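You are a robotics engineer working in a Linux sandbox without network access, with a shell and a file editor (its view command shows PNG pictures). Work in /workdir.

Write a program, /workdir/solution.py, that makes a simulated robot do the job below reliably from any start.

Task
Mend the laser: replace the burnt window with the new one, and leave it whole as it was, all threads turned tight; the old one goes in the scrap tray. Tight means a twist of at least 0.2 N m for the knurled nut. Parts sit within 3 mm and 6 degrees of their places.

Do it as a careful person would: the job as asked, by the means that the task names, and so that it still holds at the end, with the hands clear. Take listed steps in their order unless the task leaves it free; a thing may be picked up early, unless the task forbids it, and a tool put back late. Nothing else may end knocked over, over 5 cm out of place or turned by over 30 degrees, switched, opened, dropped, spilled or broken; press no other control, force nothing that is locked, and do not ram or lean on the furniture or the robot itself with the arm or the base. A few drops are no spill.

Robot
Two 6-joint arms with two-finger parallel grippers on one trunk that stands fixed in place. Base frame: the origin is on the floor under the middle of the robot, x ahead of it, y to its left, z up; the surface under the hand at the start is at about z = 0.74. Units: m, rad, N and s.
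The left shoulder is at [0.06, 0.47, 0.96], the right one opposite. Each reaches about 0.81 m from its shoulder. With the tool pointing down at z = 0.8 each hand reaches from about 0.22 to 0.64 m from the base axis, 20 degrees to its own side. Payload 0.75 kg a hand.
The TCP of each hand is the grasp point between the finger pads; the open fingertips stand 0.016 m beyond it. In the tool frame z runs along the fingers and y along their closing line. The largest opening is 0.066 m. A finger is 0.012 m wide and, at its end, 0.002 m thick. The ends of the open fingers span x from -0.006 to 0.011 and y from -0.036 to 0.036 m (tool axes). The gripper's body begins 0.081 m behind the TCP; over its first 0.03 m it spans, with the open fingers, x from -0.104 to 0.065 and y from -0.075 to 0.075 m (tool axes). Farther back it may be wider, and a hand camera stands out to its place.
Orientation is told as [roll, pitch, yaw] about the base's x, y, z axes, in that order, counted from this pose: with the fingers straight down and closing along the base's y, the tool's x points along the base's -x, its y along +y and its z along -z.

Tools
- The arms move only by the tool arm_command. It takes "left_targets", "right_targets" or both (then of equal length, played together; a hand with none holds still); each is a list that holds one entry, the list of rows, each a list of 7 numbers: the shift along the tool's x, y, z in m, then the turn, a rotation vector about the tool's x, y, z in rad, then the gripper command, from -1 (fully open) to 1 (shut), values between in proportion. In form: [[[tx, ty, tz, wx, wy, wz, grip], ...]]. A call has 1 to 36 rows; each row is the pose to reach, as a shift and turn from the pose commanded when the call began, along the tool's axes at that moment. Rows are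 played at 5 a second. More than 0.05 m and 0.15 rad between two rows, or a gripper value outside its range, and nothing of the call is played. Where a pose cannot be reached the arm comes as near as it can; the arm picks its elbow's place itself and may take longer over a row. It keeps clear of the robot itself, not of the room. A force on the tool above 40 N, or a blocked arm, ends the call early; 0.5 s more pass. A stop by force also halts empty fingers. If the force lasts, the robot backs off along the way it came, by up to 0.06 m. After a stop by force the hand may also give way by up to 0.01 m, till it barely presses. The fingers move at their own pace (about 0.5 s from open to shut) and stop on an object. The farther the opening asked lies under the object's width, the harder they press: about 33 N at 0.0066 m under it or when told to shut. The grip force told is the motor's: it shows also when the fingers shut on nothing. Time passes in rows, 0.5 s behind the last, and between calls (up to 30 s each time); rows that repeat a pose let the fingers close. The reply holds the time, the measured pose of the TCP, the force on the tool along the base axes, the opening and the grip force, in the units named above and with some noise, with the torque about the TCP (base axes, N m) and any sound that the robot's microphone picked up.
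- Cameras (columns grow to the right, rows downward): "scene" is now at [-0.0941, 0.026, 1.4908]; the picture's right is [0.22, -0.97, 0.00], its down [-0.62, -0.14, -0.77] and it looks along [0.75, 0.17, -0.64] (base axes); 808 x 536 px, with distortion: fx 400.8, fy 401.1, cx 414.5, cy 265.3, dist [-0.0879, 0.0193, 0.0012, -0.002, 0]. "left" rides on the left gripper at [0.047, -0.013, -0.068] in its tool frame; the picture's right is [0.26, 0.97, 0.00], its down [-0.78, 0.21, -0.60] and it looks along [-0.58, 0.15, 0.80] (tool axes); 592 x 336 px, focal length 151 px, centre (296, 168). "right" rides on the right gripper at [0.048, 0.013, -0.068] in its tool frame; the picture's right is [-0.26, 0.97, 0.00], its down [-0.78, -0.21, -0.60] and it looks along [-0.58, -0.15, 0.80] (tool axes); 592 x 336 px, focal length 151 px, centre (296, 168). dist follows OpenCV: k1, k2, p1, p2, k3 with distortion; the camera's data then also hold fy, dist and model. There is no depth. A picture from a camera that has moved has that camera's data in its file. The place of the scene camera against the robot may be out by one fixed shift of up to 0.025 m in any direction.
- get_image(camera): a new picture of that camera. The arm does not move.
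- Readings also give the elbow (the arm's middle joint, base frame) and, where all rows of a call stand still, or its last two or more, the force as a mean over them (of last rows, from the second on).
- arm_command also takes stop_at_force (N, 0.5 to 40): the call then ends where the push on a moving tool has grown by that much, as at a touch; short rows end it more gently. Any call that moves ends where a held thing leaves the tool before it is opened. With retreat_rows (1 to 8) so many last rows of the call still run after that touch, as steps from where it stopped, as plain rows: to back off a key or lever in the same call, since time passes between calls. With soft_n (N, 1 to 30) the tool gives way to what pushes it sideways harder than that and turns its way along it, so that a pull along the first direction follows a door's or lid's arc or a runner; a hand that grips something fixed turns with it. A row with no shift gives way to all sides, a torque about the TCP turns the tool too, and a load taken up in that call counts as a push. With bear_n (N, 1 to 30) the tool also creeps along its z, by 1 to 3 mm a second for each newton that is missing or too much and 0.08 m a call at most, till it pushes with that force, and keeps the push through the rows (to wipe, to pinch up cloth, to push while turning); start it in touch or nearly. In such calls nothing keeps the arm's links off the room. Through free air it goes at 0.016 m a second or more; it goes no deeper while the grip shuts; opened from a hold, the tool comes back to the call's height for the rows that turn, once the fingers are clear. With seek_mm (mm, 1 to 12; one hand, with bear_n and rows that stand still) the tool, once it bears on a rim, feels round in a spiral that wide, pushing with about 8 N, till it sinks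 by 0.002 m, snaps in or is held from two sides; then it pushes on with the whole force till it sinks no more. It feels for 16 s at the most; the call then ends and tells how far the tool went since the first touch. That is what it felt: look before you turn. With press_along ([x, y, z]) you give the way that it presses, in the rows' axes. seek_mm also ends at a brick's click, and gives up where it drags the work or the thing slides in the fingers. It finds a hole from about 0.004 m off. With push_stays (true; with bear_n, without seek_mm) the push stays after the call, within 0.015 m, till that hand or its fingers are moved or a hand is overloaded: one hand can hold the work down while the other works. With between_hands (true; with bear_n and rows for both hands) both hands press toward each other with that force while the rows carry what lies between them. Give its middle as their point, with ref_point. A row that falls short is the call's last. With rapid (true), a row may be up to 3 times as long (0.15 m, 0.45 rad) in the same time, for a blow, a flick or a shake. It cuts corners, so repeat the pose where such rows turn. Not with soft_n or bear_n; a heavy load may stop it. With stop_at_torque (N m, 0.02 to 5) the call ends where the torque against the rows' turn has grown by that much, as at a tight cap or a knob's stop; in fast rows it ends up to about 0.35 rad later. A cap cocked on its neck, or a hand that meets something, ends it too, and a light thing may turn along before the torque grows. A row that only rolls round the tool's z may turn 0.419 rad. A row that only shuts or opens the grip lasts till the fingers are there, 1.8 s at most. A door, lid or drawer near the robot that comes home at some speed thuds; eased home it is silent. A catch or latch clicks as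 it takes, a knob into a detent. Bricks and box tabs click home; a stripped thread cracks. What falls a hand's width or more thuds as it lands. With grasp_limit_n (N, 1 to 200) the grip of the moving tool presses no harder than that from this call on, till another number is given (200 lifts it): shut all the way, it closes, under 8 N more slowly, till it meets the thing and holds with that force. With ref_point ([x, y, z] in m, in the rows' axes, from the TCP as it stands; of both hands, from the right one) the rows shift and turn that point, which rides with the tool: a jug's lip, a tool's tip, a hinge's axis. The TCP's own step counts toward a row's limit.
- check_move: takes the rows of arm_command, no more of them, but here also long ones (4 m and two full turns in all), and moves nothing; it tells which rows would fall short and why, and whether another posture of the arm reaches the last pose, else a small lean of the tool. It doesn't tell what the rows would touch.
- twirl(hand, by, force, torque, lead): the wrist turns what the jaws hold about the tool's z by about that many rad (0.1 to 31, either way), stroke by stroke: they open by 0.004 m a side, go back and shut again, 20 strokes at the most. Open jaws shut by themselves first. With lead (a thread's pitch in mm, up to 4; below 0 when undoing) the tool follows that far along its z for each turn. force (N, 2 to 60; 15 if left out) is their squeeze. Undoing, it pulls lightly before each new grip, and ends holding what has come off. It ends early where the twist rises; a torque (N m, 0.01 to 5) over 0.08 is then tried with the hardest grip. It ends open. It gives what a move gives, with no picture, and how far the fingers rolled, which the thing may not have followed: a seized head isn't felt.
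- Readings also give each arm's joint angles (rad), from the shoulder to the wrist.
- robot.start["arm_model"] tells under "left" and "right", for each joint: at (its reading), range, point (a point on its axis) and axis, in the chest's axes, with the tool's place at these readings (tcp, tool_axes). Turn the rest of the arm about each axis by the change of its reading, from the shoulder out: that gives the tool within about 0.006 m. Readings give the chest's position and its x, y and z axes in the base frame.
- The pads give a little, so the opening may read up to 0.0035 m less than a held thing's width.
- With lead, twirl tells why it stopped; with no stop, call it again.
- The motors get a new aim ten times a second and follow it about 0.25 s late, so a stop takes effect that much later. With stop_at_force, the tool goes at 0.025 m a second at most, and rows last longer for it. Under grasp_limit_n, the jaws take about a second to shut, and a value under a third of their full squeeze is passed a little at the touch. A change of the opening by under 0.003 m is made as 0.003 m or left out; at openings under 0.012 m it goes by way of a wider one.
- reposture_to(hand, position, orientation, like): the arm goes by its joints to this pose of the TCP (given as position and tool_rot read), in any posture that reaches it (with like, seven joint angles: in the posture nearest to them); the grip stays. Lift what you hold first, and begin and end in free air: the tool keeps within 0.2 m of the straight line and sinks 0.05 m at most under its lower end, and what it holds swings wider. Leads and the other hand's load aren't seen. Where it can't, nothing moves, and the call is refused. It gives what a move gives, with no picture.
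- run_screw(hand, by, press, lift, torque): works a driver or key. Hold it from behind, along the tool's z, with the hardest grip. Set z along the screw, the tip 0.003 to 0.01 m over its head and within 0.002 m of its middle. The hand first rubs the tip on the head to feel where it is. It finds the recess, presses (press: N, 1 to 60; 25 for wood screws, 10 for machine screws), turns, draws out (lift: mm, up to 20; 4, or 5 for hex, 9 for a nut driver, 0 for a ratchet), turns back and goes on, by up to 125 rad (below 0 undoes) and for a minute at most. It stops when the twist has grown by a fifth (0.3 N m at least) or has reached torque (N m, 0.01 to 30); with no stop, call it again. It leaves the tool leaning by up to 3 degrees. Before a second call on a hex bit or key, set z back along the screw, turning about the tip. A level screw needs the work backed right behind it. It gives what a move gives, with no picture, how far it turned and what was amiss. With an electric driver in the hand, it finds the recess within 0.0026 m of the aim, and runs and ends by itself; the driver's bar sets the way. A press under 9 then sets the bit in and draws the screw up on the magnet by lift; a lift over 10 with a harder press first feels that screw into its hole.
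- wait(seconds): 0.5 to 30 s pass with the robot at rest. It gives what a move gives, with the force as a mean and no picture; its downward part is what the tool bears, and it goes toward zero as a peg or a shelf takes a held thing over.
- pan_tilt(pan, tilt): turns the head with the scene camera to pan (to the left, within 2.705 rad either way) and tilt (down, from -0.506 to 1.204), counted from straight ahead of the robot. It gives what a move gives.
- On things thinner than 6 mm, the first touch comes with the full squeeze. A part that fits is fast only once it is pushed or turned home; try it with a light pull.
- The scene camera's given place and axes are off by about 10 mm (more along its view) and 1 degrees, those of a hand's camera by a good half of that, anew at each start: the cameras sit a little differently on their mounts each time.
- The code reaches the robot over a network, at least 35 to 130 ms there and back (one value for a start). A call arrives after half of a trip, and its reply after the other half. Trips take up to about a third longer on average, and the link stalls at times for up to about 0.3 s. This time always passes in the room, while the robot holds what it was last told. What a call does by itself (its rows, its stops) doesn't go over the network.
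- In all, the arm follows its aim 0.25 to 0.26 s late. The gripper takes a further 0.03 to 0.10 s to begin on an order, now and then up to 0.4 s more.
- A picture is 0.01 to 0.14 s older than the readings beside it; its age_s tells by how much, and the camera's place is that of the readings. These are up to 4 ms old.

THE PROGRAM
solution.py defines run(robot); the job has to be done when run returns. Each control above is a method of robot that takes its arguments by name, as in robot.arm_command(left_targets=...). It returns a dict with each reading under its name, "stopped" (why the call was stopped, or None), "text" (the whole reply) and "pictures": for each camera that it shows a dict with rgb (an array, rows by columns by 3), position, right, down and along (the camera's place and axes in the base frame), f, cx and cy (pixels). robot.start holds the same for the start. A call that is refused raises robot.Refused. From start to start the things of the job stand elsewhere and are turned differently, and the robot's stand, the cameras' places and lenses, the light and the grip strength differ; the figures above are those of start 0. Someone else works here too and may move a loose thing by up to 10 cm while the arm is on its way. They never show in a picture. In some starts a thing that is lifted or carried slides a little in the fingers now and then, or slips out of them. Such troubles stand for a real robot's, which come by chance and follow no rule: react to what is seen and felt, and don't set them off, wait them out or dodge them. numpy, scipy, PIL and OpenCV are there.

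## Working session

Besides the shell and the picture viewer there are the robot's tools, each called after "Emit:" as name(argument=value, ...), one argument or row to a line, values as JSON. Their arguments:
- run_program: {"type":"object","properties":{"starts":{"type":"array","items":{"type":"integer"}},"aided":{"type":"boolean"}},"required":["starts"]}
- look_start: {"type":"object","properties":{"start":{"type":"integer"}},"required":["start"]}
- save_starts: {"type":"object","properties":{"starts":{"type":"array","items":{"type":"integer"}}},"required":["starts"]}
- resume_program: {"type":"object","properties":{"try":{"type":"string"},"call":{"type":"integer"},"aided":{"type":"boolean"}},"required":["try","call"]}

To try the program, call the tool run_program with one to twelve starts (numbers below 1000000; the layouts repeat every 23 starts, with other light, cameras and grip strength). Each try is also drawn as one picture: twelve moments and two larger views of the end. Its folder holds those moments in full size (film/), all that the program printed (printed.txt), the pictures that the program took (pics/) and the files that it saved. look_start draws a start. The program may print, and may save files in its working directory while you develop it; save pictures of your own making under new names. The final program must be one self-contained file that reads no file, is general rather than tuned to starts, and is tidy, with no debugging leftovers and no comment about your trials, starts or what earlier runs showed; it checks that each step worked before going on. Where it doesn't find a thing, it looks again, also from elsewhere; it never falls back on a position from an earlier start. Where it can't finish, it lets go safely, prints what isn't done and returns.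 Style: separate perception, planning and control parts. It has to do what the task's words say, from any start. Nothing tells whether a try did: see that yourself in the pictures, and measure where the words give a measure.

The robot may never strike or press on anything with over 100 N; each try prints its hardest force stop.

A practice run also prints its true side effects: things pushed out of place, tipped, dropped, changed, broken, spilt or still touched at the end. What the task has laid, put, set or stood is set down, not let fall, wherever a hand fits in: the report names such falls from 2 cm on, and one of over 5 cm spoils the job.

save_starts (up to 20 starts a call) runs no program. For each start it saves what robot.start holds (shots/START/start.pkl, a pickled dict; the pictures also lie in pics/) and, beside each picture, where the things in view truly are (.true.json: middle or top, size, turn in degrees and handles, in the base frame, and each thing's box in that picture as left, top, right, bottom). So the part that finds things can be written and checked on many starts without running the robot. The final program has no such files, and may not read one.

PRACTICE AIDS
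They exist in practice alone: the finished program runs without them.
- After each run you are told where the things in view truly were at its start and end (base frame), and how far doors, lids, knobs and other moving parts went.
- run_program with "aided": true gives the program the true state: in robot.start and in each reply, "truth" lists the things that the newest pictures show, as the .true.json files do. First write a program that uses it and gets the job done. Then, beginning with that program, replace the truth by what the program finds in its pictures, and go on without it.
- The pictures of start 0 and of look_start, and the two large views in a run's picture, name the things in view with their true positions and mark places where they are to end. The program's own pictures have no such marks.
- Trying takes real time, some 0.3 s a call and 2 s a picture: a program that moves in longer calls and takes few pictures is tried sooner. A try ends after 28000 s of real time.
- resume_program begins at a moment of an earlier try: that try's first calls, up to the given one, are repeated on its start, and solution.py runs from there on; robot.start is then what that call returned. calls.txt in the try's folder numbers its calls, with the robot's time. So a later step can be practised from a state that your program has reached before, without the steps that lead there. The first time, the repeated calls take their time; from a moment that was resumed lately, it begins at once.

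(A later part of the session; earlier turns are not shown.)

```bash
cd /workdir; cat dev/src/e_plan.py
```

```text
# ======================================================================
# Planning: what lies where, how to grip it and where to put it
# ======================================================================

# The tool's pose as seen from the middle of the pads' hold on a nut.
FROM_PADS = pose((0, 0, -9 * MM))
NUT_PADS = NUT.tips + FINGERTIP[2] + FROM_PADS[2, 3]
# How far a hand that is at the table may lean: with its camera underneath, and with it on top.
LEANS = (-0.93, 0.68)
# The attitudes in which a nut may be let go, the most upright first.
NUT_RELEASES = [resting(NUT, (way * tilt, 0, 0))
                for tilt, way in grid((0, 0.12, 0.22, PROPPED, np.pi / 2, 1.78, 1.98, np.pi), (1, -1))[1:-1]]


def plate_grip(kind, way, lean=0.25, cant=0.0, along=0.0):
    """The tool's pose on a plate, gripped across; way +1 leans the wrist toward the plate's +y."""
    tips = max(kind.tips, 2.5 * MM + abs(cant) * FULL_OPENING / 2)
    return hand_pose((0, along, tips), way * np.pi / 2, (-way * lean, cant, 0)) @ pose(-FINGERTIP)


def nut_grips(P, easy):
    """Grips on a nut that lies at P, with their costs; easy is the yaw that suits the arm.

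    The fingers take its head, or both ends of one that lies level. Leaning
    one way to pick a fallen nut up, and the other to set it down, turns it.
    """
    if abs(P[2, 2]) < 0.7:
        ways = [(np.arctan2(P[1, 2], P[0, 2]) + k * np.pi / 2, NUT_HEIGHT / 2 if k % 2 else NUT_PADS)
                for k in range(0, 4, 1 if abs(P[2, 2]) < 0.2 else 2)]
    else:
        ways = [(easy + swing, NUT_PADS) for swing in np.arange(-3, 3.1, 0.5)]
    for (yaw, along), lean in itertools.product(ways, np.arange(-10, 8) * 0.09):
        T = level_pose(carry(P, UP * along), yaw) @ hand_pose((0, 0, 0), 0, (0, lean, 0)) @ FROM_PADS
        T = shifted(T, UP * max(lowest(NUT, P) + 3 * MM - carry(T, FINGER[:2])[:, 2].min(), 0))
        grip = inverse(P) @ T
        awkward = max(3 * lean, -6 * lean) + 5 * by_ends(grip) + 10 * (slant(grip) > 0.1)
        yield abs(wrap(yaw - easy)) + awkward + 10 * least_tilt(NUT, grip), grip


def plate_grips(kind, easy):
    """Grips on a plate, with their costs; easy is the way that suits the arm."""
    alongs, cants = ((0, 0.012, -0.012), [0]) if kind is NOZZLE else ((0, 0.018, -0.018, 0.034, -0.034), (0, 0.1, -0.1))
    for way, lean, cant, along in grid((1, -1), (0.25, 0.1, 0.4, 0.55, 0, -0.15, -0.3, -0.45), cants, alongs):
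        cost = abs(lean - 0.25) + 5 * abs(cant) + 12 * abs(along) + 0.2 * (way != easy)
        yield cost, plate_grip(kind, way, lean, cant, along)


def approach(T, opening):
    """Points that a hand passes on the last of its way to T."""
    points = carry(T, np.vstack([finger_points(opening), PALM]))
    return np.vstack([points - back * T[:3, 2] for back in (0, 0.04, 0.08)])


def slant(grip):
    """The angle between a hand and the upright axis of the part that it grips."""
    return np.arccos(np.clip(-grip[2, 2], -1, 1))


def lean_of(T):
    """How far a hand leans about its closing line; above zero its camera is on the upper side."""
    return np.arctan2(T[2, 0], -T[2, 2])


def by_ends(grip):
    """Whether the fingers close along a nut's axis."""
    return abs(grip[2, 1]) > 0.7


def ways_down(kind, grip):
    """The attitudes in which a hand can set a part down, the most upright first."""
    def possible(T):
        return LEANS[0] < lean_of(T) < LEANS[1] and abs(T[2, 1]) < 0.3
    return (A for A in NUT_RELEASES if possible(A @ grip)) if kind is NUT else [np.eye(4)]


def least_tilt(kind, grip):
    """How nearly upright a part can be set down once it is gripped so."""
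    return min((tilt_of(A) for A in ways_down(kind, inverse(squared(inverse(grip))))), default=np.pi)


def settled(P):
    """The pose that a part takes when it is let go at P: it tips onto its base, or a nut onto its side."""
    tilt = tilt_of(P)
    rest = 0 if tilt < 0.3 else np.pi / 2 if 1.6 < tilt < 2.1 else tilt
    return pose(P[:3, 3], turn(unit(np.cross(UP, P[:3, 2])) * (rest - tilt)) @ P[:3, :3])


def squared(hold):
    """A part's pose in the tool frame once the pads have centred it, with its x along their closing line."""
    if by_ends(inverse(hold)):
        return hold
    x, z = np.array([0, np.copysign(1, hold[1, 0]), 0]), unit(hold[:3, 2] * (1, 0, 1))
    return pose(hold[:3, 3] * (1, 0, 1), np.c_[x, np.cross(z, x), z])


def eased(kind, grip):
    """The grip on a part when it is set down: the table swings back a plate that hangs steeply between the pads."""
    excess = 0 if kind is NUT else lean_of(grip) - np.clip(lean_of(grip), -0.5, 0.58)
    return grip @ pose(FINGERTIP) @ pose(axes=turn((0, -excess, 0))) @ pose(-FINGERTIP)


def stroke_pose(arm, place, way):
    """The tool's pose on a nut whose underside is at place, ready for a half turn; way +1 is clockwise.

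    Where the arm cannot hold the hand upright, it leans about the pads.
    """
    pads = place + UP * NUT_PADS
    yaw = way * np.pi / 2 - arm.chain.sign * arm.chain.bearing(hand_pose(pads, 0))
    T = hand_pose(pads, yaw) @ FROM_PADS
    for _ in range(3):
        T = pose(pads, arm.as_true(arm.chain.within_reach(arm.as_read(T), 0.597))[:3, :3]) @ FROM_PADS
    return T


class Part:
    """A thing that can be moved.

    pose is where it was last seen and seat its place on the laser; without is a
    view of the scene from a time when it was surely not on the table, and tried
    holds the tool's poses in the attempts to pick it up since it was last held.
    """

    def __init__(self, name, kind, seat=(0, 0, 0), seated=False, clean=False):
        self.name, self.kind, self.seat, self.seated, self.clean = name, kind, pose(seat), seated, clean
        self.pose, self.without, self.tried, self.half_turns = None, None, [], 0
        self.half = np.max([hull.corners[:, :2] for hull in kind.bulk], axis=(0, 1))
        self.underside = grid(np.linspace(-1, 1, 4) * self.half[0], np.linspace(-1, 1, 9) * self.half[1], [0])


class Bench:
    """What is known of the things on the table."""

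    # Where the body of a gripper may be: off the robot, the walls, the leaflet and the table.
    AIRSPACE = np.array([(0.185, -0.545, TABLE_Z + 0.016), (0.66, 0.545, 2)])
    # How much wider than a part the fingers open, and how far they keep from other things.
    ROOMY, CRAMPED = (16 * MM, 8 * MM), (9 * MM, 1.5 * MM)
    CLOSE, PRESS_OPENING = 18 * MM, 62 * MM

    def __init__(self):
        self.tray = Part("scrap tray", TRAY)
        self.new = Part("new window", WINDOW, (0, 0, BODY_TOP), clean=True)
        self.burnt = Part("burnt window", WINDOW, (0, 0, BODY_TOP), seated=True)
        self.block = Part("air jet block", BLOCK, (0, 0, 93 * MM), seated=True)
        self.nozzle = Part("nozzle", NOZZLE, (0, 0, 107.8 * MM), seated=True)
        self.nuts = [Part("left nut", NUT, (0, STUD_Y, 115 * MM), seated=True),
                     Part("right nut", NUT, (0, -STUD_Y, 115 * MM), seated=True)]
        self.parts = [self.tray, self.new, self.burnt, self.block, self.nozzle, *self.nuts]
        self.bare = None
        self.place_laser(np.eye(4))

    def place_laser(self, laser):
        self.laser = laser
        for part in self.parts:
            if part.seated:
                part.pose = self.seat(part)

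    def seat(self, part):
        return self.laser @ part.seat

    def seat_for(self, part, grip, arm):
        """The seat of a plate, turned end for end if the wrist would else lie on the far side."""
        return min((self.seat(part), self.seat(part) @ HALF_TURN), key=lambda P: arm.chain.stretch(P @ grip))

    @property
    def top(self):
        return TABLE_Z + (LASER_TOP if self.nozzle.seated else STUD_TOP)

    @property
    def plates(self):
        """The plates that are on the studs."""
        return [part for part in self.parts if part.seated and part.kind is not NUT]

    @property
    def stack(self):
        """The height of the uppermost face of the laser."""
        return max([BODY_TOP] + [part.seat[2, 3] + thickness(part.kind) for part in self.plates])

    def _others(self, *parts):
        return [part for part in self.parts if part.pose is not None and part not in parts]

    def loose(self, *without):
        return [part for part in self._others(*without) if not part.seated]

    def laser_things(self, *without):
        return [(BODY, self.laser)] + [(p.kind.shape, p.pose) for p in self._others(*without) if p.seated]

    def buried(self):
        """The plates that lie under another one."""
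        return sorted(self.plates, key=lambda plate: plate.seat[2, 3])[:-1]

    def things(self, *without):
        return [(BODY, self.laser)] + [(p.kind.bulk, p.pose) for p in self._others(*without)]

    def solids(self, *without):
        return [(BODY_BULK, self.laser)] + [(p.kind.bulk, p.pose) for p in self._others(*without)]

    def flats(self, part):
        """What a part may come to lie on: half the outline, the height and the pose of each."""
        plates = [plate for plate in self.loose(part, self.tray, *self.nuts) if upright(plate.pose)]
        return [(BASE_HALF, BASE_TOP, self.laser)] + [(p.kind.half, thickness(p.kind), p.pose) for p in plates]

    def is_taken(self, part, T):
        """Whether another part is known to be where a part at T would have its middle."""
        middle = carry(T, [UP * part.kind.level])
        return any(clearance([(other.kind.bulk, other.pose)], middle) < 0 for other in self._others(part))

    def supported(self, T):
        """A measured pose, set right onto the top of the laser if it lies about there."""
        rise = TABLE_Z + self.stack - T[2, 3]
        return shifted(T, UP * rise) if apart(T, self.laser) < 0.05 and tilt_of(T) < 0.1 and abs(rise) < 6 * MM else T

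    def in_tray(self, part):
        return part.pose is not None and lies_over(part.pose[:3, 3], (0.04, 0.06), self.tray.pose)

    def on_table(self, part):
        return part.pose is not None and lowest(part.kind, part.pose) < TABLE_Z + 0.04

    def hand_fits(self, arm, part, T, opening, margin):
        """Whether a hand can come to T along its own axis, touching nothing but the part."""
        palm, (low, high) = carry(T, PALM), self.AIRSPACE
        if carry(arm.as_read(T), PALM)[:, 0].min() < low[0] or (palm[:, 1:] < low[1:]).any() or (palm > high - margin).any():
            return False
        return arm.reaches(T, stretch=0.588) and clearance(self.solids(part), approach(T, opening)) > margin

    def neighbours(self, part, points):
        """The other loose things that come close to some points."""
        return [other for other in self.loose(part) if clearance([(other.kind.bulk, other.pose)], points) < self.CLOSE]

    def opening(self, arm, part, P, grip, fits=(ROOMY, CRAMPED)):
        """How far the fingers open for a grip on a part that lies at P; None where they have no room."""
        T, floor = P @ grip, min(TABLE_Z, lowest(part.kind, P))
        for slack, margin in fits:
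            opening = part.kind.width + slack
            if carry(T, finger_points(opening))[:, 2].min() > floor and self.hand_fits(arm, part, T, opening, margin):
                return opening
        return None

    def in_sight(self, part, P, T):
        """Whether a hand at T has a free sight of a part at P."""
        return not hidden(self.things(part), carry(T, LENS), carry(P, [UP * part.kind.level])).any()

    def grips(self, arm, part, P, suits):
        """The tool's possible poses in the frame of a part that lies at P, the easiest first; none that failed twice."""
        sign = arm.chain.sign
        options = nut_grips(P, sign * np.pi / 2) if part.kind is NUT else plate_grips(part.kind, sign * np.sign(P[1, 1]))

        def failures(T):
            return sum(apart(T, other) < 0.02 and T[:3, 0] @ other[:3, 0] > 0.85 for other in part.tried)
        options = [grip for _, grip in sorted(options, key=lambda option: option[0])
                   if suits(part, grip) and failures(P @ grip) < 2]
        for fit, grip in itertools.product((self.ROOMY, self.CRAMPED), options):
            if self.opening(arm, part, P, grip, [fit]):
                if fit is self.CRAMPED or self.in_sight(part, P, backed(P @ grip, 0.08)):
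                    yield grip

    def hovers(self, arm, part, P, heights):
        """Poses from which a hand's camera has a free sight of a place, the nearest first."""
        target, inward = P[:3, 3] + UP * 0.012, unit(np.cross(UP, arm.chain.shoulder - P[:3, 3]))
        off_platform, off_wall = np.array([(0, 0.35, 0), (np.copysign(0.35, P[1, 3]), 0, 0)])
        leans = (np.zeros(3), 0.3 * inward, 0.6 * inward, off_platform, off_platform + 0.3 * inward, off_wall)
        for height, swing in grid(heights, (0, -1.1, 1.1, -2.2, 2.2, 3.1)):
            for lean in leans:
                T = backed(hand_pose(target, arm.chain.sign * (np.pi / 2 + swing), lean), height)
                if self.in_sight(part, P, T) and self.hand_fits(arm, part, T, FULL_OPENING, 0.015):
                    yield T
                    break

    def _sweeps(self, arm, part, T, shift):
        return all(self.hand_fits(arm, part, shifted(T, share * shift), self.PRESS_OPENING, 4 * MM) for share in (0, 0.5, 1))

    def topples(self, arm, part):
        """Ways to push a plate that stands on its edge over onto its base: the tool's pose and its shift."""
        P, corners = part.pose, carry(part.pose, part.kind.shape[0].corners)
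        crest, baseward = corners[np.argsort(corners[:, 2])[4:]].mean(axis=0), -unit(P[:3, 2] * (1, 1, 0))
        flat = carry(level_pose((*crest[:2], TABLE_Z + 5 * MM), yaw_of(P)), part.underside)
        ways = [baseward] if part.kind is NOZZLE else [baseward, -baseward]
        for way in sorted(ways, key=lambda way: -clearance(self.solids(part), flat + 0.03 * way)):
            behind = level_pose(crest - 0.028 * way - 0.016 * UP, yaw_of(P))
            for cant, lean, yaw in grid((0, 0.2, -0.2), (0, 0.25, -0.25), (0, np.pi)):
                T = behind @ hand_pose((0, 0, 0), yaw, (cant, lean, 0)) @ pose(-FINGERTIP)
                if self._sweeps(arm, part, T, 0.055 * way):
                    yield T, 0.055 * way

    def drags(self, arm, part):
        """Ways to draw a plate aside with the fingertips on its top: the tool's pose and its shift, the shortest first."""
        P, others, rim = part.pose, self.solids(part), carry(part.pose, part.underside)
        rim[:, 2] = np.maximum(rim[:, 2], TABLE_Z) + 5 * MM
        least = min(clearance(others, rim), 3 * MM) - 1.5 * MM
        presses = [P @ hand_pose((0, 0, thickness(part.kind)), yaw, (0, lean, 0)) @ pose(-FINGERTIP)
                   for lean, yaw in grid((0, 0.3, -0.3, 0.5, -0.5), (0, np.pi))]
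        presses = [T for T in presses if self.hand_fits(arm, part, T, self.PRESS_OPENING, 4 * MM)]
        for length, angle in grid((0.04, 0.07, 0.1, 0.14), yaw_of(P) + np.arange(12) * np.pi / 6) if presses else ():
            shift = length * np.array([np.cos(angle), np.sin(angle), 0])
            swept = np.vstack([rim + share * shift for share in np.linspace(0.1, 1, 10)])
            if clearance(others, swept) > least and swept[:, 0].min() > min(rim[:, 0].min(), 0.2) - MM:
                yield from itertools.islice(((T, shift) for T in presses if self._sweeps(arm, part, T, shift)), 1)

    @staticmethod
    def suits_laser(part, grip):
        """Whether a part that is held so can be put on the studs."""
        if part.kind is NUT:
            return slant(grip) < 0.1
        return 0.15 < lean_of(grip) < 0.47 and abs(grip[2, 1]) < 0.08 and abs(grip[1, 3]) < 0.018

    def _room(self, part, reserved):
        """For each cell of an Overview, how far the bare table reaches around it."""
        free = self.bare.copy()
        for half, T in [(BASE_HALF, self.laser)] + [(p.half, p.pose) for p in self._others(part)] + reserved:
            free &= (abs((Overview.CELLS - T[:2, 3]) @ T[:2, :2]) > half).any(axis=2)
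        return cv2.distanceTransform(free.astype(np.uint8), cv2.DIST_L2, 5) * Overview.STEP

    def spots(self, arm, part, grip, reserved, shared=False, attitude=np.eye(4)):
        """Poses on the bare table at which an arm can put a part down in an attitude, the best first.

        Shared ones lie between the arms. The others keep to the arm's own side,
        to leave the middle free.
        """
        room = self._room(part, reserved)
        places = grid(np.arange(0.27, 0.585, 0.01), np.arange(-0.45, 0.455, 0.01))
        own, other = (np.linalg.norm(places * (1, side) - arm.chain.shoulder[:2], axis=1) for side in (1, -1))
        cost = 4 * np.maximum(own - 0.5, 0) + 4 * np.maximum(0.34 - own, 0)
        cost += 4 * np.maximum(0.3 - places[:, 0], 0) + 2 * np.maximum(places[:, 0] - self.laser[0, 3] - 0.01, 0)
        if shared:
            cost += 3 * np.maximum(other - 0.5, 0)
        else:
            cost += np.maximum(0.66 - other, 0) + 0.3 * np.linalg.norm(places - self.laser[:2, 3], axis=1)
        easy = arm.chain.sign * np.pi / 2 - heading(attitude @ grip)[0]
        options = []
        for swing in np.arange(-3, 5) * np.pi / 4:
            covered = places[:, None] + (part.underside @ turn(UP * (easy + swing)).T)[:, :2]
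            least = room[tuple(np.round((covered - Overview.CORNER) / Overview.STEP).astype(int).T)].min(axis=0)
            total = cost + 0.12 * abs(swing) - 6 * np.minimum(least, 0.042)
            usable = (least > 0.022) & (own < (0.53 if part.kind is NOZZLE else 0.62))
            options += [(total[i], i, easy + swing) for i in np.flatnonzero(usable)]
        options.sort()
        for _, i, yaw in options[:300] + options[300::11]:
            spot = level_pose((*places[i], TABLE_Z), yaw) @ attitude
            if self.hand_fits(arm, part, spot @ grip, part.kind.width + self.ROOMY[0], self.ROOMY[1]):
                yield spot
```

```bash
cd /workdir; cat dev/src/f_arm.py dev/src/h_job.py
```

```text
# ======================================================================
# Control: one arm
# ======================================================================

# How fast each joint's lead is learnt: in free air, on the studs, against a stop.
FREE = np.array([0.5, 0.7, 0.35, 0.4, 0.35, 0.4])
GUIDED = np.array([0.0, 0.7, 0.3, 0.0, 0.0, 0.0])
BLOCKED = np.zeros(6)


def grip_for(opening):
    return float(np.clip(1 - 2 * opening / FULL_OPENING, -1, 1))


class Arm:
    """Moves a hand to true poses in spite of soft, sticking joints.

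    The motors' readings differ from the truth by twist and offset, which
    sightings keep up to date. A joint is ordered past its aim by the sag it has
    shown and, when it has to move, by its play as well. The shoulder can only
    move in jumps, so it stays put while the other joints do the fine work.
    """

    STAY, EASY_ELBOW = 0.011, 1.15
    SAG_PER_KG = np.array([0, -0.03, -0.015, 0, 0, 0])
    PLAY = np.array([0.0015, 0.022, 0.003, 0.003, 0.003, 0.006])
    SMALLEST = np.array([0.0006, 0.003, 0.002, 0.002, 0.002, 0.003])

    def __init__(self, robot, side):
        self.robot, self.side, self.chain = robot, side, Chain(robot.start, side)
        self.twist, self.offset = np.eye(3), np.zeros(3)
        self.grip, self.mass = -1.0, 0.0
        self.sag, self.play = np.array([0, -0.022, 0, 0, 0, 0]), self.PLAY.copy()
        self._note(robot.start)
        self.order, self.aim = self.angles, self.angles

    def _note(self, reply):
        def value(name):
            return np.array(reply[f"{self.side}_{name}"], float)
        self.reading = pose(value("position"), Rotation.from_euler("xyz", value("tool_rot")).as_matrix() @ TOOL_DOWN)
        self.angles = self.chain.solve(self.reading, value("joint angles")[Chain.JOINTS])
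        self.opening, self.force = float(value("width")), value("wrist_force")
        self.torque = value("wrist_torque")

    def anchor(self):
        """Makes the commanded pose a known one."""
        self._note(self.robot.reposture_to(
            hand=self.side, position=self.reading[:3, 3].tolist(),
            orientation=Rotation.from_matrix(self.reading[:3, :3] @ TOOL_DOWN).as_euler("xyz").tolist(),
            like=np.insert(self.order, 2, 0.0).tolist()))

    # ---- readings and truth

    @property
    def tool(self):
        return self.as_true(self.reading)

    @property
    def aimed(self):
        return self.as_true(self.chain.tool(self.aim)[0])

    @property
    def twisting(self):
        """The clockwise torque that the hand puts on what it holds."""
        return -float(self.torque @ self.reading[:3, 2])

    def as_true(self, T):
        return pose(T[:3, 3] + self.offset, self.twist @ T[:3, :3])

    def as_read(self, T):
        return pose(T[:3, 3] - self.offset, self.twist.T @ T[:3, :3])

    def believe(self, tool):
        """Takes tool as the true pose at the present readings."""
        self.twist = tool[:3, :3] @ self.reading[:3, :3].T
        self.offset = tool[:3, 3] - self.reading[:3, 3]

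    def reaches(self, T, **limits):
        return self.chain.reaches(self.as_read(T), **limits)

    # ---- joint orders

    def _play(self, orders, grips, **options):
        """Sends joint orders as rows of allowed length; tells whether all were played."""
        rows, last = [], self.order
        for order, grip in zip(orders, grips):
            order = np.clip(order, self.chain.range[:, 0] + 0.005, self.chain.range[:, 1] - 0.005)
            shift, spin = gap(self.chain.tool(last)[0], self.chain.tool(order)[0])
            only_roll = not (order - last)[:ROLL].any()
            count = 1 + int(max(np.linalg.norm(shift) / 0.045, np.linalg.norm(spin) / (0.41 if only_roll else 0.145),
                                abs(order - last)[SHOULDER] / 0.07, abs(order - last)[ELBOW] / 0.1))
            rows += [(last + (order - last) * (i + 1) / count, grip) for i in range(count)]
            last = order
        while rows:
            count = next((i for i, row in enumerate(rows[:36]) if abs(row[0] - self.order).sum() > 4.5), 36)
            batch, rows = rows[:count], rows[count:]
            back = inverse(self.chain.tool(self.order)[0])
            steps = [(back @ self.chain.tool(order)[0], grip) for order, grip in batch]
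            targets = [[float(v) for v in (*T[:3, 3], *turn_of(T[:3, :3]), grip)] for T, grip in steps]
            reply = self.robot.arm_command(**{f"{self.side}_targets": [targets]}, **options)
            self._note(reply)
            self.order, self.grip = batch[-1]
            if reply["stopped"] or "out of reach" in reply["text"]:
                self.order = self.aim = self.angles
                if "left the tool" in (reply["stopped"] or ""):
                    raise Slipped("it slipped out of the fingers")
                if "stop_at_torque" not in options or "torque" not in (reply["stopped"] or ""):
                    raise Blocked(f"the {self.side} arm did not get through")
                return False
        return True

    def _follow(self, poses, learn, stay):
        aims = [self.aim]
        for T in poses:
            aims.append(self.chain.solve(self.chain.within_reach(T), aims[-1]))
        aims, before = np.array(aims[1:]), self.angles
        sinking = aims[:, SHOULDER] - before[SHOULDER]
        if sinking.max() < stay and -sinking.min() < (0.06 if self._strained() else stay):
            aims = np.array([self.chain.with_shoulder(aim, before[SHOULDER]) for aim in aims])
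        orders, reached, ways = [], before, np.zeros(6)
        for aim in aims:
            moves = abs(aim - reached) > self.SMALLEST
            ways, reached = np.where(moves, np.sign(aim - reached), ways), np.where(moves, aim, reached)
            orders.append(aim + self.sag + ways * self.play)
        slack = (orders[0] - aims[0] + before - self.order)[SHOULDER]
        if abs(slack) > 0.015:
            orders.insert(0, self.order + slack * np.eye(6)[SHOULDER])
        if ways[SHOULDER]:
            orders += [orders[-1], orders[-1], orders[-1] - ways * self.play * np.eye(6)[SHOULDER]]
        self._play(orders, [self.grip] * len(orders))
        self.aim = aims[-1]
        trail = learn * np.clip(self.aim - self.angles, -0.02, 0.02)
        trail[SHOULDER] *= abs(ways[SHOULDER])
        self.sag = np.clip(self.sag + trail * (1 - 0.25 * abs(ways)), -0.08, 0.05)
        self.play = np.clip(self.play + 0.25 * trail * ways, 0.7 * self.PLAY, 1.4 * self.PLAY)

    def _strained(self):
        """Whether the load is too far out for the shoulder to raise it."""
        return self.mass > 0.35 and self.chain.radius(self.reading) > 0.57

    def _draw_in(self, goal):
        """Shortens a long reach by one joint at a time.

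        If the shoulder rises while the nearly straight elbow bends, their
        friction reads as a force that stops the arm. A heavy load is first swung
        inward by the wrist, unless it is only to go a short way.
        """
        aim = self.chain.solve(self.chain.within_reach(goal), self.aim)
        bend = min(aim[ELBOW], self.EASY_ELBOW) - self.aim[ELBOW]
        rise = self.angles[SHOULDER] - aim[SHOULDER]
        if self._strained():
            if rise < 0.06 or apart(self.reading, goal) < 0.025:
                return
            self._follow(self.chain.tuck(self.chain.tool(self.aim)[0], 0.5), BLOCKED, 0.06)
        count = 1 + int(bend / 0.2)
        for part in [bend / count] * count if bend > 0.05 and rise > 2 * self.STAY else ():
            spare = min(0.15 * part, max(self.aim[ELBOW] - 0.45, 0))
            self._follow(self.chain.arc(self.aim, -0.52 * part, -spare), FREE, 0)
            self._follow(self.chain.arc(self.aim, 0, part + spare), BLOCKED, 3 * self.STAY)

    # ---- moves

    def glide(self, goal, pace=0.03, learn=FREE, stay=STAY):
        """Goes straight to a true pose; the shoulder stays if it would turn by less than stay."""
        if learn is FREE:
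            self._draw_in(self.as_read(goal))
        start = self.chain.tool(self.aim)[0]
        self._follow(self.chain.path(start, self.as_read(goal), pace), learn, stay)

    def settle(self, goal, near=1.0 * MM, height=1.5 * MM, level=1.4 * DEG, rounds=8):
        """Repeats the aim until the readings show the hand there."""
        goal = self.as_true(self.chain.within_reach(self.as_read(goal)))
        for left in range(rounds, -1, -1):
            shift, spin = gap(self.tool, goal)
            if np.linalg.norm(shift[:2]) < near and abs(shift[2]) < height and np.linalg.norm(spin) < level:
                return True
            if left:
                self.glide(goal, pace=0.01)
        return False

    def bear(self, mass):
        """Allows for a load of that mass from now on."""
        self.sag = self.sag + (mass - self.mass) * self.SAG_PER_KG
        self.mass = mass

    def open_to(self, opening):
        """Moves the fingers. A stop by force halts them and eases the arm, so they get a second order."""
        try:
            self._play([self.order] * 2, [grip_for(opening)] * 2)
        except Blocked:
            self._play([self.order] * 2, [grip_for(opening)] * 2)

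    def spin(self, by, step=0.4, **options):
        """Rolls the hand about its own axis, clockwise as seen from behind."""
        count = int(abs(by) / step) + 1
        change = -self.chain.sign * by * np.eye(6)[ROLL]
        self.aim = self.aim + change
        orders = [self.order + change * (i + 1) / count for i in range(count)]
        return self._play(orders, [self.grip] * len(orders), **options)


# ======================================================================
# The job
# ======================================================================

class Job:
    """Takes the steps in their order, and takes one again when it has not worked out."""

    TRIES = 6

    def __init__(self, robot):
        self.robot, self.bench, self.scout = robot, Bench(), Scout(robot)
        self.hands = [Hand(robot, side, self.bench) for side in ("left", "right")]
        bench = self.bench
        self.steps = [("lay the new window ready", self.lay_ready, bench.new)]
        self.steps += [(f"take off the {part.name}", self.take_off, part) for part in (*bench.nuts, bench.nozzle, bench.block)]
        self.steps += [("put the burnt window into the scrap tray", self.scrap, bench.burnt)]
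        self.steps += [(f"put on the {part.name}", self.put_on, part) for part in (bench.new, bench.block, bench.nozzle)]
        self.steps += [(f"screw the {nut.name} tight", self.screw_on, nut) for nut in bench.nuts]
        self.steps += [("leave the burnt window in the scrap tray", self.check_scrap, bench.burnt)]

    def run(self):
        try:
            self.prepare()
            while self.steps:
                self.persist(*self.steps[0])
                self.steps.pop(0)
            print("The laser is mended, and the burnt window lies in the scrap tray.")
        except (Trouble, self.robot.Refused) as trouble:
            print(f"Stopped: {trouble}. Not done: " + "; ".join(step[0] for step in self.steps) + ".")
        for hand in self.hands:
            self.clear_away(hand)

    # ---- knowing where things are

    def prepare(self):
        bench = self.bench
        for hand in self.hands:
            hand.arm.anchor()
            hand.rest()
        bench.place_laser(self.scout.find_laser(bench.laser_things(), bench.nozzle.seat))
        first = self.fitter(bench.nozzle)
        for hand in sorted(self.hands, key=lambda hand: hand is first):
            hand.calibrate()
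            self.alone(hand).get_bearings()
        shift = pose((*-first.arm.offset[:2], 0))
        bench.place_laser(shift @ bench.laser)
        self.scout.error = shift @ self.scout.error
        for hand in self.hands:
            hand.arm.believe(shift @ hand.arm.tool)
        for part in (bench.tray, bench.new):
            self.search(part)

    def survey(self):
        for hand in self.hands:
            hand.rest()
        view = self.scout.view()
        self.bench.bare = Overview(view).bare_table()
        return view

    def hand_views(self, part, P, heights):
        """Views of a place from the empty hands, the nearer one first."""
        for hand in self.nearest_first(P):
            for T in () if hand.load else self.bench.hovers(hand.arm, part, P, heights):
                yield self.alone(hand).look_from(T)

    def views(self, part, last):
        """The hands' views of the last known place of a part, and of those hidden from the scene camera."""
        x, y = self.bench.laser[:2, 3]
        places = [last[:2, 3], (0.26, 0.15), (0.26, -0.15), (x + 0.07, y - 0.12), (x + 0.07, y + 0.13), (0.4, 0.42), (0.4, -0.42)]
        for P in sorted((pose((*place, TABLE_Z)) for place in places), key=lambda P: apart(P, last)):
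            yield from itertools.islice(self.hand_views(part, P, (0.2, 0.26)), 1)

    def inspect(self, part, guess):
        """How surely a part lies near a guess, in whatever way, and its pose. A nut has to show in two views."""
        bench, views, fits, best = self.bench, [], [], (0.0, None)
        for view in itertools.islice(self.hand_views(part, guess, (0.1, 0.15, 0.22)), 3):
            view.screens += bench.things(part)
            views.append(view)
            fits += [(score, bench.supported(T)) for score, T in fit_fallen(view, part, guess, bench.laser, bench.flats(part))
                     if not bench.is_taken(part, T)]
            best = max(((agreement(views, T) if part.kind is NUT else score, T) for score, T in fits),
                       key=lambda fit: fit[0], default=best)
            if best[0] > 0.74 and len(views) > (part.kind is NUT):
                break
        return best

    def search(self, part, last=None):
        """Finds out where a part lies; one that was lost over the laser may lie on top of that."""
        bench, inspected = self.bench, []
        heights = (0, bench.stack, STUD_TOP) if last is not None and apart(last, bench.laser) < 0.12 else (0,)
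        last, scene, best = bench.laser if last is None else last, self.survey(), (0.55, None)
        for view in itertools.chain([scene], self.views(part, last)):
            earlier = part.without if view is scene else None
            for guess, trust in suspects(view, earlier, part, bench.things(part, bench.tray), heights, last):
                in_the_air = guess[2, 3] > TABLE_Z and apart(guess, bench.laser) > 0.075
                known = trust < 1 and any(np.linalg.norm(gap(guess, other)[0]) < 0.02 for other in inspected)
                if in_the_air or known or unchanged(scene, part.without, part, guess, 0.1 if view is scene else 0.7):
                    continue
                score, seen = self.inspect(part, guess) if trust < 1 else (0.0, guess)
                best = max(best, (score + trust, seen), key=lambda fit: fit[0])
                inspected.append(guess)
                if best[0] > 0.6:
                    part.pose = best[1]
                    return
        if best[1] is None:
            raise Trouble(f"the {part.name} is nowhere to be seen")
        part.pose = best[1]

    # ---- who does what

    def nearest_first(self, P):
        return sorted(self.hands, key=lambda hand: hand.arm.chain.radius(P) - 0.02 * hand.sign)

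    def fitter(self, part):
        """The hand that is nearest to a part's seat."""
        return self.nearest_first(self.bench.seat(part))[0]

    def alone(self, hand):
        for other in self.hands:
            if other is not hand:
                other.rest()
        return hand

    def holder(self, part):
        return next((hand for hand in self.hands if hand.load is part), None)

    def laser_grip(self, part, P):
        """A grip on a part at P with which its fitter can also put it on the studs."""
        return next(self.bench.grips(self.fitter(part).arm, part, P, self.bench.suits_laser), None)

    def any_grip(self, part, P, suits=lambda part, grip: True):
        """A hand that can get at a part at P, and its grip: the nearer hand, unless the other can turn a nut farther."""
        choices = [(hand, grip) for hand in self.nearest_first(P)
                   for grip in itertools.islice(self.bench.grips(hand.arm, part, P, suits), 1)]
        return min(choices, key=lambda choice: round(least_tilt(part.kind, choice[1])), default=None)

    def draw_out(self, part):
        """Pushes a plate over, or draws it aside, so that a hand can get at it."""
        for hand in self.nearest_first(part.pose) if part.kind is not NUT else ():
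            for behind, shift in self.bench.topples(hand.arm, part) if on_edge(part.pose) else ():
                return self.alone(hand).topple(part, behind, shift)
            for press, shift in () if on_edge(part.pose) else self.bench.drags(hand.arm, part):
                if self.any_grip(part, shifted(part.pose, 0.7 * shift)):
                    return self.alone(hand).drag(part, press, shift)
        raise Trouble(f"no hand can get at the {part.name}")

    def get_hold(self, part):
        """The hand that holds a part, after picking it up if need be."""
        for _ in range(5):
            if self.holder(part):
                return self.holder(part)
            choice = self.any_grip(part, part.pose)
            if choice:
                self.alone(choice[0]).pick(part, choice[1])
            else:
                self.draw_out(part)
                self.search(part, part.pose)
        raise Trouble(f"no hand gets a hold of the {part.name}")

    def reserved(self):
        """The spots that the heavy plates will need when they come off."""
        bench, taken = self.bench, []
        for plate in (plate for plate in (bench.nozzle, bench.block) if plate.seated):
            fitter = self.fitter(plate)
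            spots = bench.spots(fitter.arm, plate, plate_grip(plate.kind, fitter.sign), taken)
            taken = taken + [(plate.half, spot) for spot in itertools.islice(spots, 1)]
        return taken

    def leads_on(self, part, P):
        """Whether its fitter can take a part from P, or the next grip there turns a fallen nut a stage farther."""
        def turns(_, grip):
            return least_tilt(NUT, grip) < tilt_of(P) - 0.9
        if upright(P):
            return self.laser_grip(part, P) is not None
        return self.any_grip(part, P, turns) is not None and turns(part, self.any_grip(part, P)[1])

    def park(self, hand):
        """Sets a hand's load down on the table, as upright as it can."""
        part, grip = hand.load, hand.laying_grip
        for attitude in ways_down(part.kind, grip):
            for reserved in (self.reserved(), []):
                for spot in self.bench.spots(hand.arm, part, grip, reserved, self.fitter(part) is not hand, attitude):
                    if self.leads_on(part, settled(spot)):
                        return hand.lay(spot)
        raise Trouble(f"there is no room for the {part.name}")

    def is_ready(self, part):
        return self.bench.on_table(part) and self.laser_grip(part, part.pose) is not None

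    def make_ready(self, part):
        """Moves a loose part by way of the table until its fitter can take it."""
        for _ in range(5):
            if not self.holder(part) and self.is_ready(part):
                return
            self.park(self.get_hold(part))
            if not upright(part.pose):
                self.search(part, part.pose)
        raise Trouble(f"the {part.name} lies awkwardly")

    def fetch(self, part):
        """Gets a loose part into the hand that fits it."""
        fitter = self.fitter(part)
        for _ in range(4):
            if fitter.load is not part or not self.bench.suits_laser(part, inverse(fitter.hold)):
                self.make_ready(part)
                self.alone(fitter).pick(part, self.laser_grip(part, part.pose))
            if fitter.load is part:
                part.without = self.scout.view()
                return fitter
        raise Trouble(f"the fingers have no room at the {part.name}")

    # ---- the steps

    def lay_ready(self, part):
        """Moves a part within reach of its fitter, unless the whole laser is still in the way."""
        if self.holder(part) or self.any_grip(part, part.pose):
            self.make_ready(part)
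        self.survey()

    def take_off(self, part):
        if part.seated:
            part.without, hand = self.scout.view(), self.alone(self.fitter(part))
            hand.unscrew(part) if part.kind is NUT else hand.lift_off(part)
        self.make_ready(part)

    def scrap(self, part):
        if part.seated:
            self.alone(self.fitter(part)).lift_off(part)
        if self.holder(part) or not self.bench.in_tray(part):
            self.get_hold(part).lay_in_tray()

    def put_on(self, part):
        if not part.seated:
            self.fetch(part).put_on()

    def screw_on(self, nut):
        if not nut.seated:
            self.fetch(nut).start_nut()
        self.alone(self.fitter(nut)).tighten(nut)

    def check_scrap(self, part):
        if not self.holder(part):
            self.search(self.bench.tray)
            self.search(part, part.pose)
        self.scrap(part)

    # ---- when a step has not worked out

    def persist(self, name, step, part):
        for attempt in range(self.TRIES):
            try:
                if attempt:
                    self.recover(part)
                return step(part)
            except Trouble as trouble:
                if attempt == self.TRIES - 1:
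                    raise
                print(f"Could not yet {name}: {trouble}.")

    def recover(self, part):
        """Gets the hands into free air and finds out where the part is now."""
        bench, hand = self.bench, self.holder(part)
        if hand and hand.holds():
            if apart(hand.arm.tool @ hand.hold, bench.seat(part)) < 0.01 and part.kind is not NUT:
                hand.slide_off()
            part.seated, part.pose = False, None
            if apart(hand.arm.tool, bench.laser) > 0.1:
                self.search(bench.tray)
            return
        last = hand.arm.tool if hand else part.pose
        for hand in self.hands:
            hand.let_go()
            hand.rise()
        if last is None or apart(last, bench.laser) < 0.1:
            part.seated = self.alone(self.fitter(part)).sees_seated(part)
        if part.seated:
            part.pose = bench.seat(part)
        else:
            part.pose = last
            self.search(bench.tray)
            self.search(part, last)
            scene = self.survey()
            for other in bench.loose(part, bench.tray):
                if apart(other.pose, part.pose) < 0.2 and not unchanged(scene, part.without, other, other.pose):
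                    with suppress(Trouble):
                        self.search(other, other.pose)

    def clear_away(self, hand):
        """Sets down whatever is still held, and takes the hand away."""
        for move in (lambda: hand.holds() and self.park(hand), hand.let_go, hand.rest):
            try:
                move()
            except (Trouble, self.robot.Refused) as trouble:
                print(f"While clearing away: {trouble}.")


def run(robot):
    Job(robot).run()
```

```bash
cd /workdir; sed -n 1,290p dev/src/g_hand.py
```

```text
# ======================================================================
# Control: what a hand does with the parts
# ======================================================================

class Hand:
    """An arm with its camera.

    load is the part in its fingers and hold that part's pose in the tool frame.
    error_at_studs is how the readings were off when the empty hand last came down on a plate of the laser.
    """

    HEADROOM = 28 * MM
    STROKE = 3.1
    STROKE_OPENING = 38 * MM
    TIGHT, TIGHT_ENOUGH = 0.43, 0.3

    def __init__(self, robot, side, bench):
        self.arm, self.bench = Arm(robot, side), bench
        self.eye, self.sign = Eye(robot, self.arm), self.arm.chain.sign
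        self.load, self.hold = None, np.eye(4)
        self.error_at_studs = self.arm.twist, self.arm.offset

    # ---- getting about

    def _go(self, goal, pace=0.01, **limits):
        self.arm.glide(goal, pace)
        return self.arm.settle(goal, **limits)

    def _aloft(self, T):
        """The pose, raised so that the hand and its load clear everything on the table."""
        low = lowest(self.load.kind, T @ self.hold) if self.load else T[2, 3] - FINGERTIP[2] - 8 * MM
        return shifted(T, UP * max(self.bench.top + self.HEADROOM - low, 0))

    def rise(self):
        start = shifted(self.arm.aimed, UP * (self.arm.tool[2, 3] - self.arm.aimed[2, 3]))
        way = self._aloft(start)[2, 3] - start[2, 3]
        if way > 0.045:
            self.arm.glide(shifted(start, UP * 0.025), 0.008)
        if way > 0.008:
            self.arm.glide(shifted(start, UP * way), 0.02)

    def travel(self, goal):
        """Goes up, over and down to a pose."""
        if apart(self.arm.tool, goal) > 0.02 or np.linalg.norm(gap(self.arm.tool, goal)[1]) > 0.3:
            self.rise()
            self.arm.glide(self._aloft(goal))
        if abs(self.arm.aimed[2, 3] - goal[2, 3]) > MM or apart(self.arm.aimed, goal) > MM:
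            self.arm.glide(goal, 0.02)

    def rest(self):
        """Goes aside, out of the other arm's way and of the scene camera's sight."""
        place = (0.29, self.sign * 0.42, 1.05)
        goal = pose(place, self.arm.aimed[:3, :3]) if self.load else hand_pose(place, 0)
        if apart(self.arm.tool, goal) > 0.03:
            self.travel(goal)

    # ---- looking

    def calibrate(self):
        self.arm.open_to(FULL_OPENING)
        for x, y, yaw in ((0.32, 0.25, 0), (0.33, 0.38, 0), (0.3, 0.2, 0.8), (0.3, 0.3, -0.8)):
            self.travel(hand_pose((x, self.sign * y, TABLE_Z + 0.12), self.sign * yaw, (0, 0.25, 0)))
            if self.eye.calibrate():
                return
        raise Trouble("a hand's camera does not show its fingers")

    def lookout(self, T, swing=0.0):
        """A pose from which the camera has a free sight of the place of T."""
        away = (T[:3, 3] - self.arm.chain.shoulder)[:2]
        place = self.arm.chain.shoulder[:2] + unit(away) * np.clip(np.linalg.norm(away), 0.3, 0.59)
        return hand_pose((*place, TABLE_Z + 0.215), np.arctan2(away[1], away[0]) + self.sign * np.pi / 2 + swing)

    def get_bearings(self):
        """Learns how the readings differ from the truth, from two sightings of the laser that agree."""
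        arm, nozzle, beliefs = self.arm, self.bench.nozzle, []
        for swing in (0, 0.6, -0.6, 1.1, -1.1, 0.3):
            self.travel(self.lookout(self.bench.laser, self.sign * swing))
            view = self.eye.view()
            for seen in Overview(view).search(NOZZLE, nozzle.seat[2, 3], 1):
                if apart(seen, nozzle.pose) < 0.07:
                    shift = pose(nozzle.pose[:3, 3] - seen[:3, 3])
                    arm.believe(shift @ arm.tool)
                    view.correct(shift)
            if self.eye.sight(view, self.bench.laser_things(), 0.05, 0.009, tries=10):
                belief = pose(arm.offset, arm.twist)
                misses = (gap(belief, other) for other in beliefs)
                if any(np.linalg.norm(shift) < 6 * MM and np.linalg.norm(spin) < 2 * DEG for shift, spin in misses):
                    return
                beliefs.append(belief)
        raise Trouble("a hand's camera does not find the laser")

    def look_from(self, T):
        """The view from a pose, set right by the laser where that is near."""
        self.arm.open_to(FULL_OPENING)
        self.travel(T)
        return self._sight(0.01, 6 * MM, needed=False) if apart(T, self.bench.laser) < 0.2 else self.eye.view()

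    def _check_hold(self):
        """Measures how the load sits in the fingers; returns the view that shows it."""
        kind, tool, view = self.load.kind, self.arm.tool, self.eye.view()
        if abs(self.arm.opening - kind.width) > 4 * MM:
            raise Slipped("it is not in the fingers")
        doubt = np.array([0.012, 0.002, 0.001, 0.5 * MM, 2 * MM, 3 * MM] if kind is NUT else
                         [0.06, 0.015, 0.015, MM, 3 * MM, 3 * MM])
        for widening, least in ((1, 0.55), (3, 0.55), (1, 0.42)):
            seen = fit_thing(view, kind.shape, tool @ self.hold, doubt * widening, 4 * widening, least)
            if seen is not None:
                self.hold = inverse(tool) @ seen
                view.screens += swollen([(kind.shape, seen)], 1.5 * MM)
                return view
        raise Trouble("it does not show between the fingers")

    def _view(self):
        return self._check_hold() if self.load else self.eye.view()

    def _sight(self, angle=0.012, distance=2.5 * MM, without=None, needed=True):
        """Corrects the hand's pose by the laser, and measures the hold on its load."""
        # Seen from above, the seams between the plates crowd together and would mislead the fit.
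        view, buried = self._view(), self.bench.buried()
        view.screens += [(plate.kind.shape, plate.pose) for plate in buried]
        things = self.bench.laser_things(self.load, without, *buried)
        # What a held plate leaves in sight tells little about the height.
        height = 0.5 * MM if self.load and self.load.kind is not NUT else None
        if not self.eye.sight(view, things, angle, distance, 3, height) and needed:
            if not self.eye.sight(view, things, 2 * angle, 2 * distance, 6, height):
                raise Trouble("the laser does not show under the hand")
        return view

    def _find(self, part, distance, angle):
        """Measures the pose of a part near where it was last seen."""
        view = self._view()
        view.screens += self.bench.laser_things(part)
        if not follow(view, part, distance, angle):
            raise Trouble(f"the {part.name} is not where it was")
        part.pose = self.bench.supported(part.pose)
        return view

    def sees_seated(self, part):
        """Whether a part sits in its place on the laser, or a nut at least on its stud."""
        seat = self.bench.seat(part)
        raised, doubt, leeway = np.array((3, 4, 7) if part.kind is NUT else (0, 1.5, 3.5)) * MM
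        guess = shifted(seat, UP * raised)
        self.travel(self._aloft(self._over(part)))
        view = self.eye.view()
        view.screens += [(part.kind.shape, guess)]
        self.eye.sight(view, self.bench.laser_things(part), 0.012, 3 * MM)
        view.screens.pop()
        seen = fit_thing(view, part.kind.shape, guess, [0.02, 0.02, 0.005, MM, MM, doubt])
        return (seen is not None and Overview(view).shows(part.kind, seen) and apart(seen, seat) < 4 * MM
                and abs(seen[2, 3] - guess[2, 3]) < leeway and tilt_of(seen) < 5 * DEG)

    def _over(self, part):
        """The tool's pose on a part in its seat."""
        if part.kind is NUT:
            return stroke_pose(self.arm, self.bench.seat(part)[:3, 3], -1)
        return self.bench.seat(part) @ plate_grip(part.kind, self.sign)

    # ---- gripping and letting go

    def _grip(self, part, goal, opening):
        """Shuts the fingers on a part, at the right height and on nothing else."""
        arm = self.arm
        for highest in np.array([2.3, 3 if part.seated else 4, 3 if part.seated else 5]) * MM:
            self._go(goal, 0.005, height=MM)
            if -2 * MM < arm.tool[2, 3] - goal[2, 3] < highest and apart(arm.tool, goal) < 4 * MM:
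                arm.open_to(0)
                if abs(arm.opening - part.kind.width) < 2.5 * MM and -2.3 * MM < arm.tool[2, 3] - goal[2, 3] < highest:
                    self.load, self.hold = part, squared(inverse(arm.tool) @ part.pose)
                    arm.bear(part.kind.mass)
                    return
                width = arm.opening
                arm.open_to(opening)
                if width < part.kind.width / 3 and not part.seated:
                    break
                goal = shifted(goal, UP * 1.5 * MM * (width > part.kind.width + 2.5 * MM))
            arm.glide(backed(goal, 0.012), 0.005)
        raise Trouble(f"the fingers do not get a hold of the {part.name}")

    def let_go(self, opening=FULL_OPENING):
        self.load = None
        self.arm.open_to(opening)
        self.arm.bear(0)

    def holds(self):
        return self.load is not None and abs(self.arm.opening - self.load.kind.width) < 4 * MM

    @property
    def laying_grip(self):
        return eased(self.load.kind, inverse(self.hold))

    def _touch_down(self, goal):
        """Sinks past a pose until the load is stopped; tells how far over it that is."""
        arm, hanging = self.arm, self.arm.force[2]
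        with suppress(Blocked):
            for depth in np.arange(3, 16, 3) * MM:
                arm.glide(shifted(goal, -UP * depth), 0.003, BLOCKED)
                short = arm.tool[2, 3] - goal[2, 3] + depth
                if short > (3.5 if depth > 4 * MM else 7) * MM or short > 2.5 * MM and arm.force[2] > hanging + 17:
                    break
        return arm.tool[2, 3] - goal[2, 3]

    # ---- on the table

    def _close_in(self, part, grip, opening):
        """Brings the hand to just short of its pose on a loose part; tells whether it has room to go on.

        On the way it measures that part and whatever lies close to the fingers.
        """
        arm, bench, expected = self.arm, self.bench, part.pose
        arm.open_to(opening)
        self.travel(backed(part.pose @ grip, 0.08))
        if clearance([(BODY_BULK, bench.laser)], approach(part.pose @ grip, opening)) < bench.CLOSE:
            self._sight(0.004, 6 * MM, needed=False)
        view = self._find(part, 10 * MM, 0.08)
        view.screens += [(part.kind.shape, part.pose)]
        for other in bench.neighbours(part, approach(part.pose @ grip, opening)):
            follow(view, other, 8 * MM, 0.04)
        T, moved = part.pose @ grip, apart(part.pose, expected) > 0.015
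        if clearance(bench.solids(part), approach(T, opening)) < 0 or moved and not bench.hand_fits(arm, part, T, opening, 0):
            return False
        self._go(backed(T, 0.03), near=3 * MM, height=4 * MM)
        self._find(part, 3 * MM, 0.02)
        return True

    def pick(self, part, grip):
        """Picks up a loose part, unless a close look shows that the grip will not do."""
        opening = self.bench.opening(self.arm, part, part.pose, grip)
        part.tried.append(part.pose @ grip)
        if not self._close_in(part, grip, opening):
            return
        self._grip(part, part.pose @ grip, opening)
        if part.kind is not NUT and apart(part.pose, self.bench.laser) < 0.01:
            return self.slide_off()
        self.arm.glide(shifted(self.arm.tool, UP * 0.02), 0.005)
        self._check_hold()
        # The robot's platform overhangs the table.
        under = PLATFORM_X + 0.012 - carry(self.arm.tool @ self.hold, part.underside)[:, 0].min()
        if under > 0:
            self.arm.glide(shifted(self.arm.aimed, (under, 0, 0)), 0.005)
        part.pose, part.tried = None, []

    def topple(self, part, behind, shift):
        """Pushes over a plate that stands on its edge."""
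        arm, grip = self.arm, inverse(part.pose) @ behind
        if self._close_in(part, grip, Bench.PRESS_OPENING):
            behind = part.pose @ grip
            self._go(behind, 0.006, near=3 * MM, height=2.5 * MM)
            part.pose = level_pose((*(part.pose[:3, 3] + shift / 2)[:2], TABLE_Z), yaw_of(part.pose))
            arm.glide(shifted(behind, shift), 0.005, BLOCKED)
            arm.glide(backed(shifted(behind, shift), 0.04), 0.008)

    def drag(self, part, press, shift):
        """Draws a plate along the table with the fingertips on its top."""
        arm, grip = self.arm, inverse(part.pose) @ press
        if not self._close_in(part, grip, Bench.PRESS_OPENING):
            return
        self._go(shifted(part.pose @ grip, UP * 5 * MM), 0.005, near=2 * MM, height=2.5 * MM)
        self._touch_down(part.pose @ grip)
        pressing = shifted(part.pose @ grip, UP * (arm.tool[2, 3] - (part.pose @ grip)[2, 3] - 8 * MM))
        part.pose = shifted(part.pose, shift)
        arm.glide(shifted(pressing, shift), 0.005, BLOCKED)
        arm.glide(backed(part.pose @ grip, 0.03), 0.008)

    def lay(self, spot):
        """Sets the load down at a pose and lets go; sees that it stays there if it stands upright."""
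        part, arm = self.load, self.arm
        goal = spot @ self.laying_grip
        self.travel(shifted(goal, UP * (0.03 + lowest(part.kind, spot) - lowest(part.kind, goal @ self.hold))))
        self._check_hold()
        self.hold, goal = inverse(self.laying_grip), spot @ self.laying_grip
        self._go(shifted(goal, UP * 0.01), near=3 * MM, height=4 * MM)
        if self._touch_down(goal) > 8 * MM:
            raise Trouble(f"something lies under the {part.name}")
        part.pose = settled(pose((*(arm.tool @ self.hold)[:2, 3], spot[2, 3]), spot[:3, :3]))
        self.let_go(part.kind.width + Bench.ROOMY[0])
        arm.glide(backed(goal, 0.045), 0.008)
        if upright(part.pose):
            self._find(part, 5 * MM, 0.04)

    def lay_in_tray(self):
        tray, grip = self.bench.tray, self.laying_grip

        def spot():
            middle = level_pose((*tray.pose[:2, 3], TABLE_Z + TRAY_FLOOR), yaw_of(tray.pose))
            for P in sorted((middle, middle @ HALF_TURN), key=lambda P: self.arm.chain.stretch(P @ grip)):
                if self.arm.reaches(P @ grip, stretch=0.6):
                    return P
            raise Trouble("the scrap tray is out of reach")
        for aside in (0.005, 0.025, -0.03):
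            self.travel(shifted(spot() @ grip, (aside, 0, 0.055)))
```

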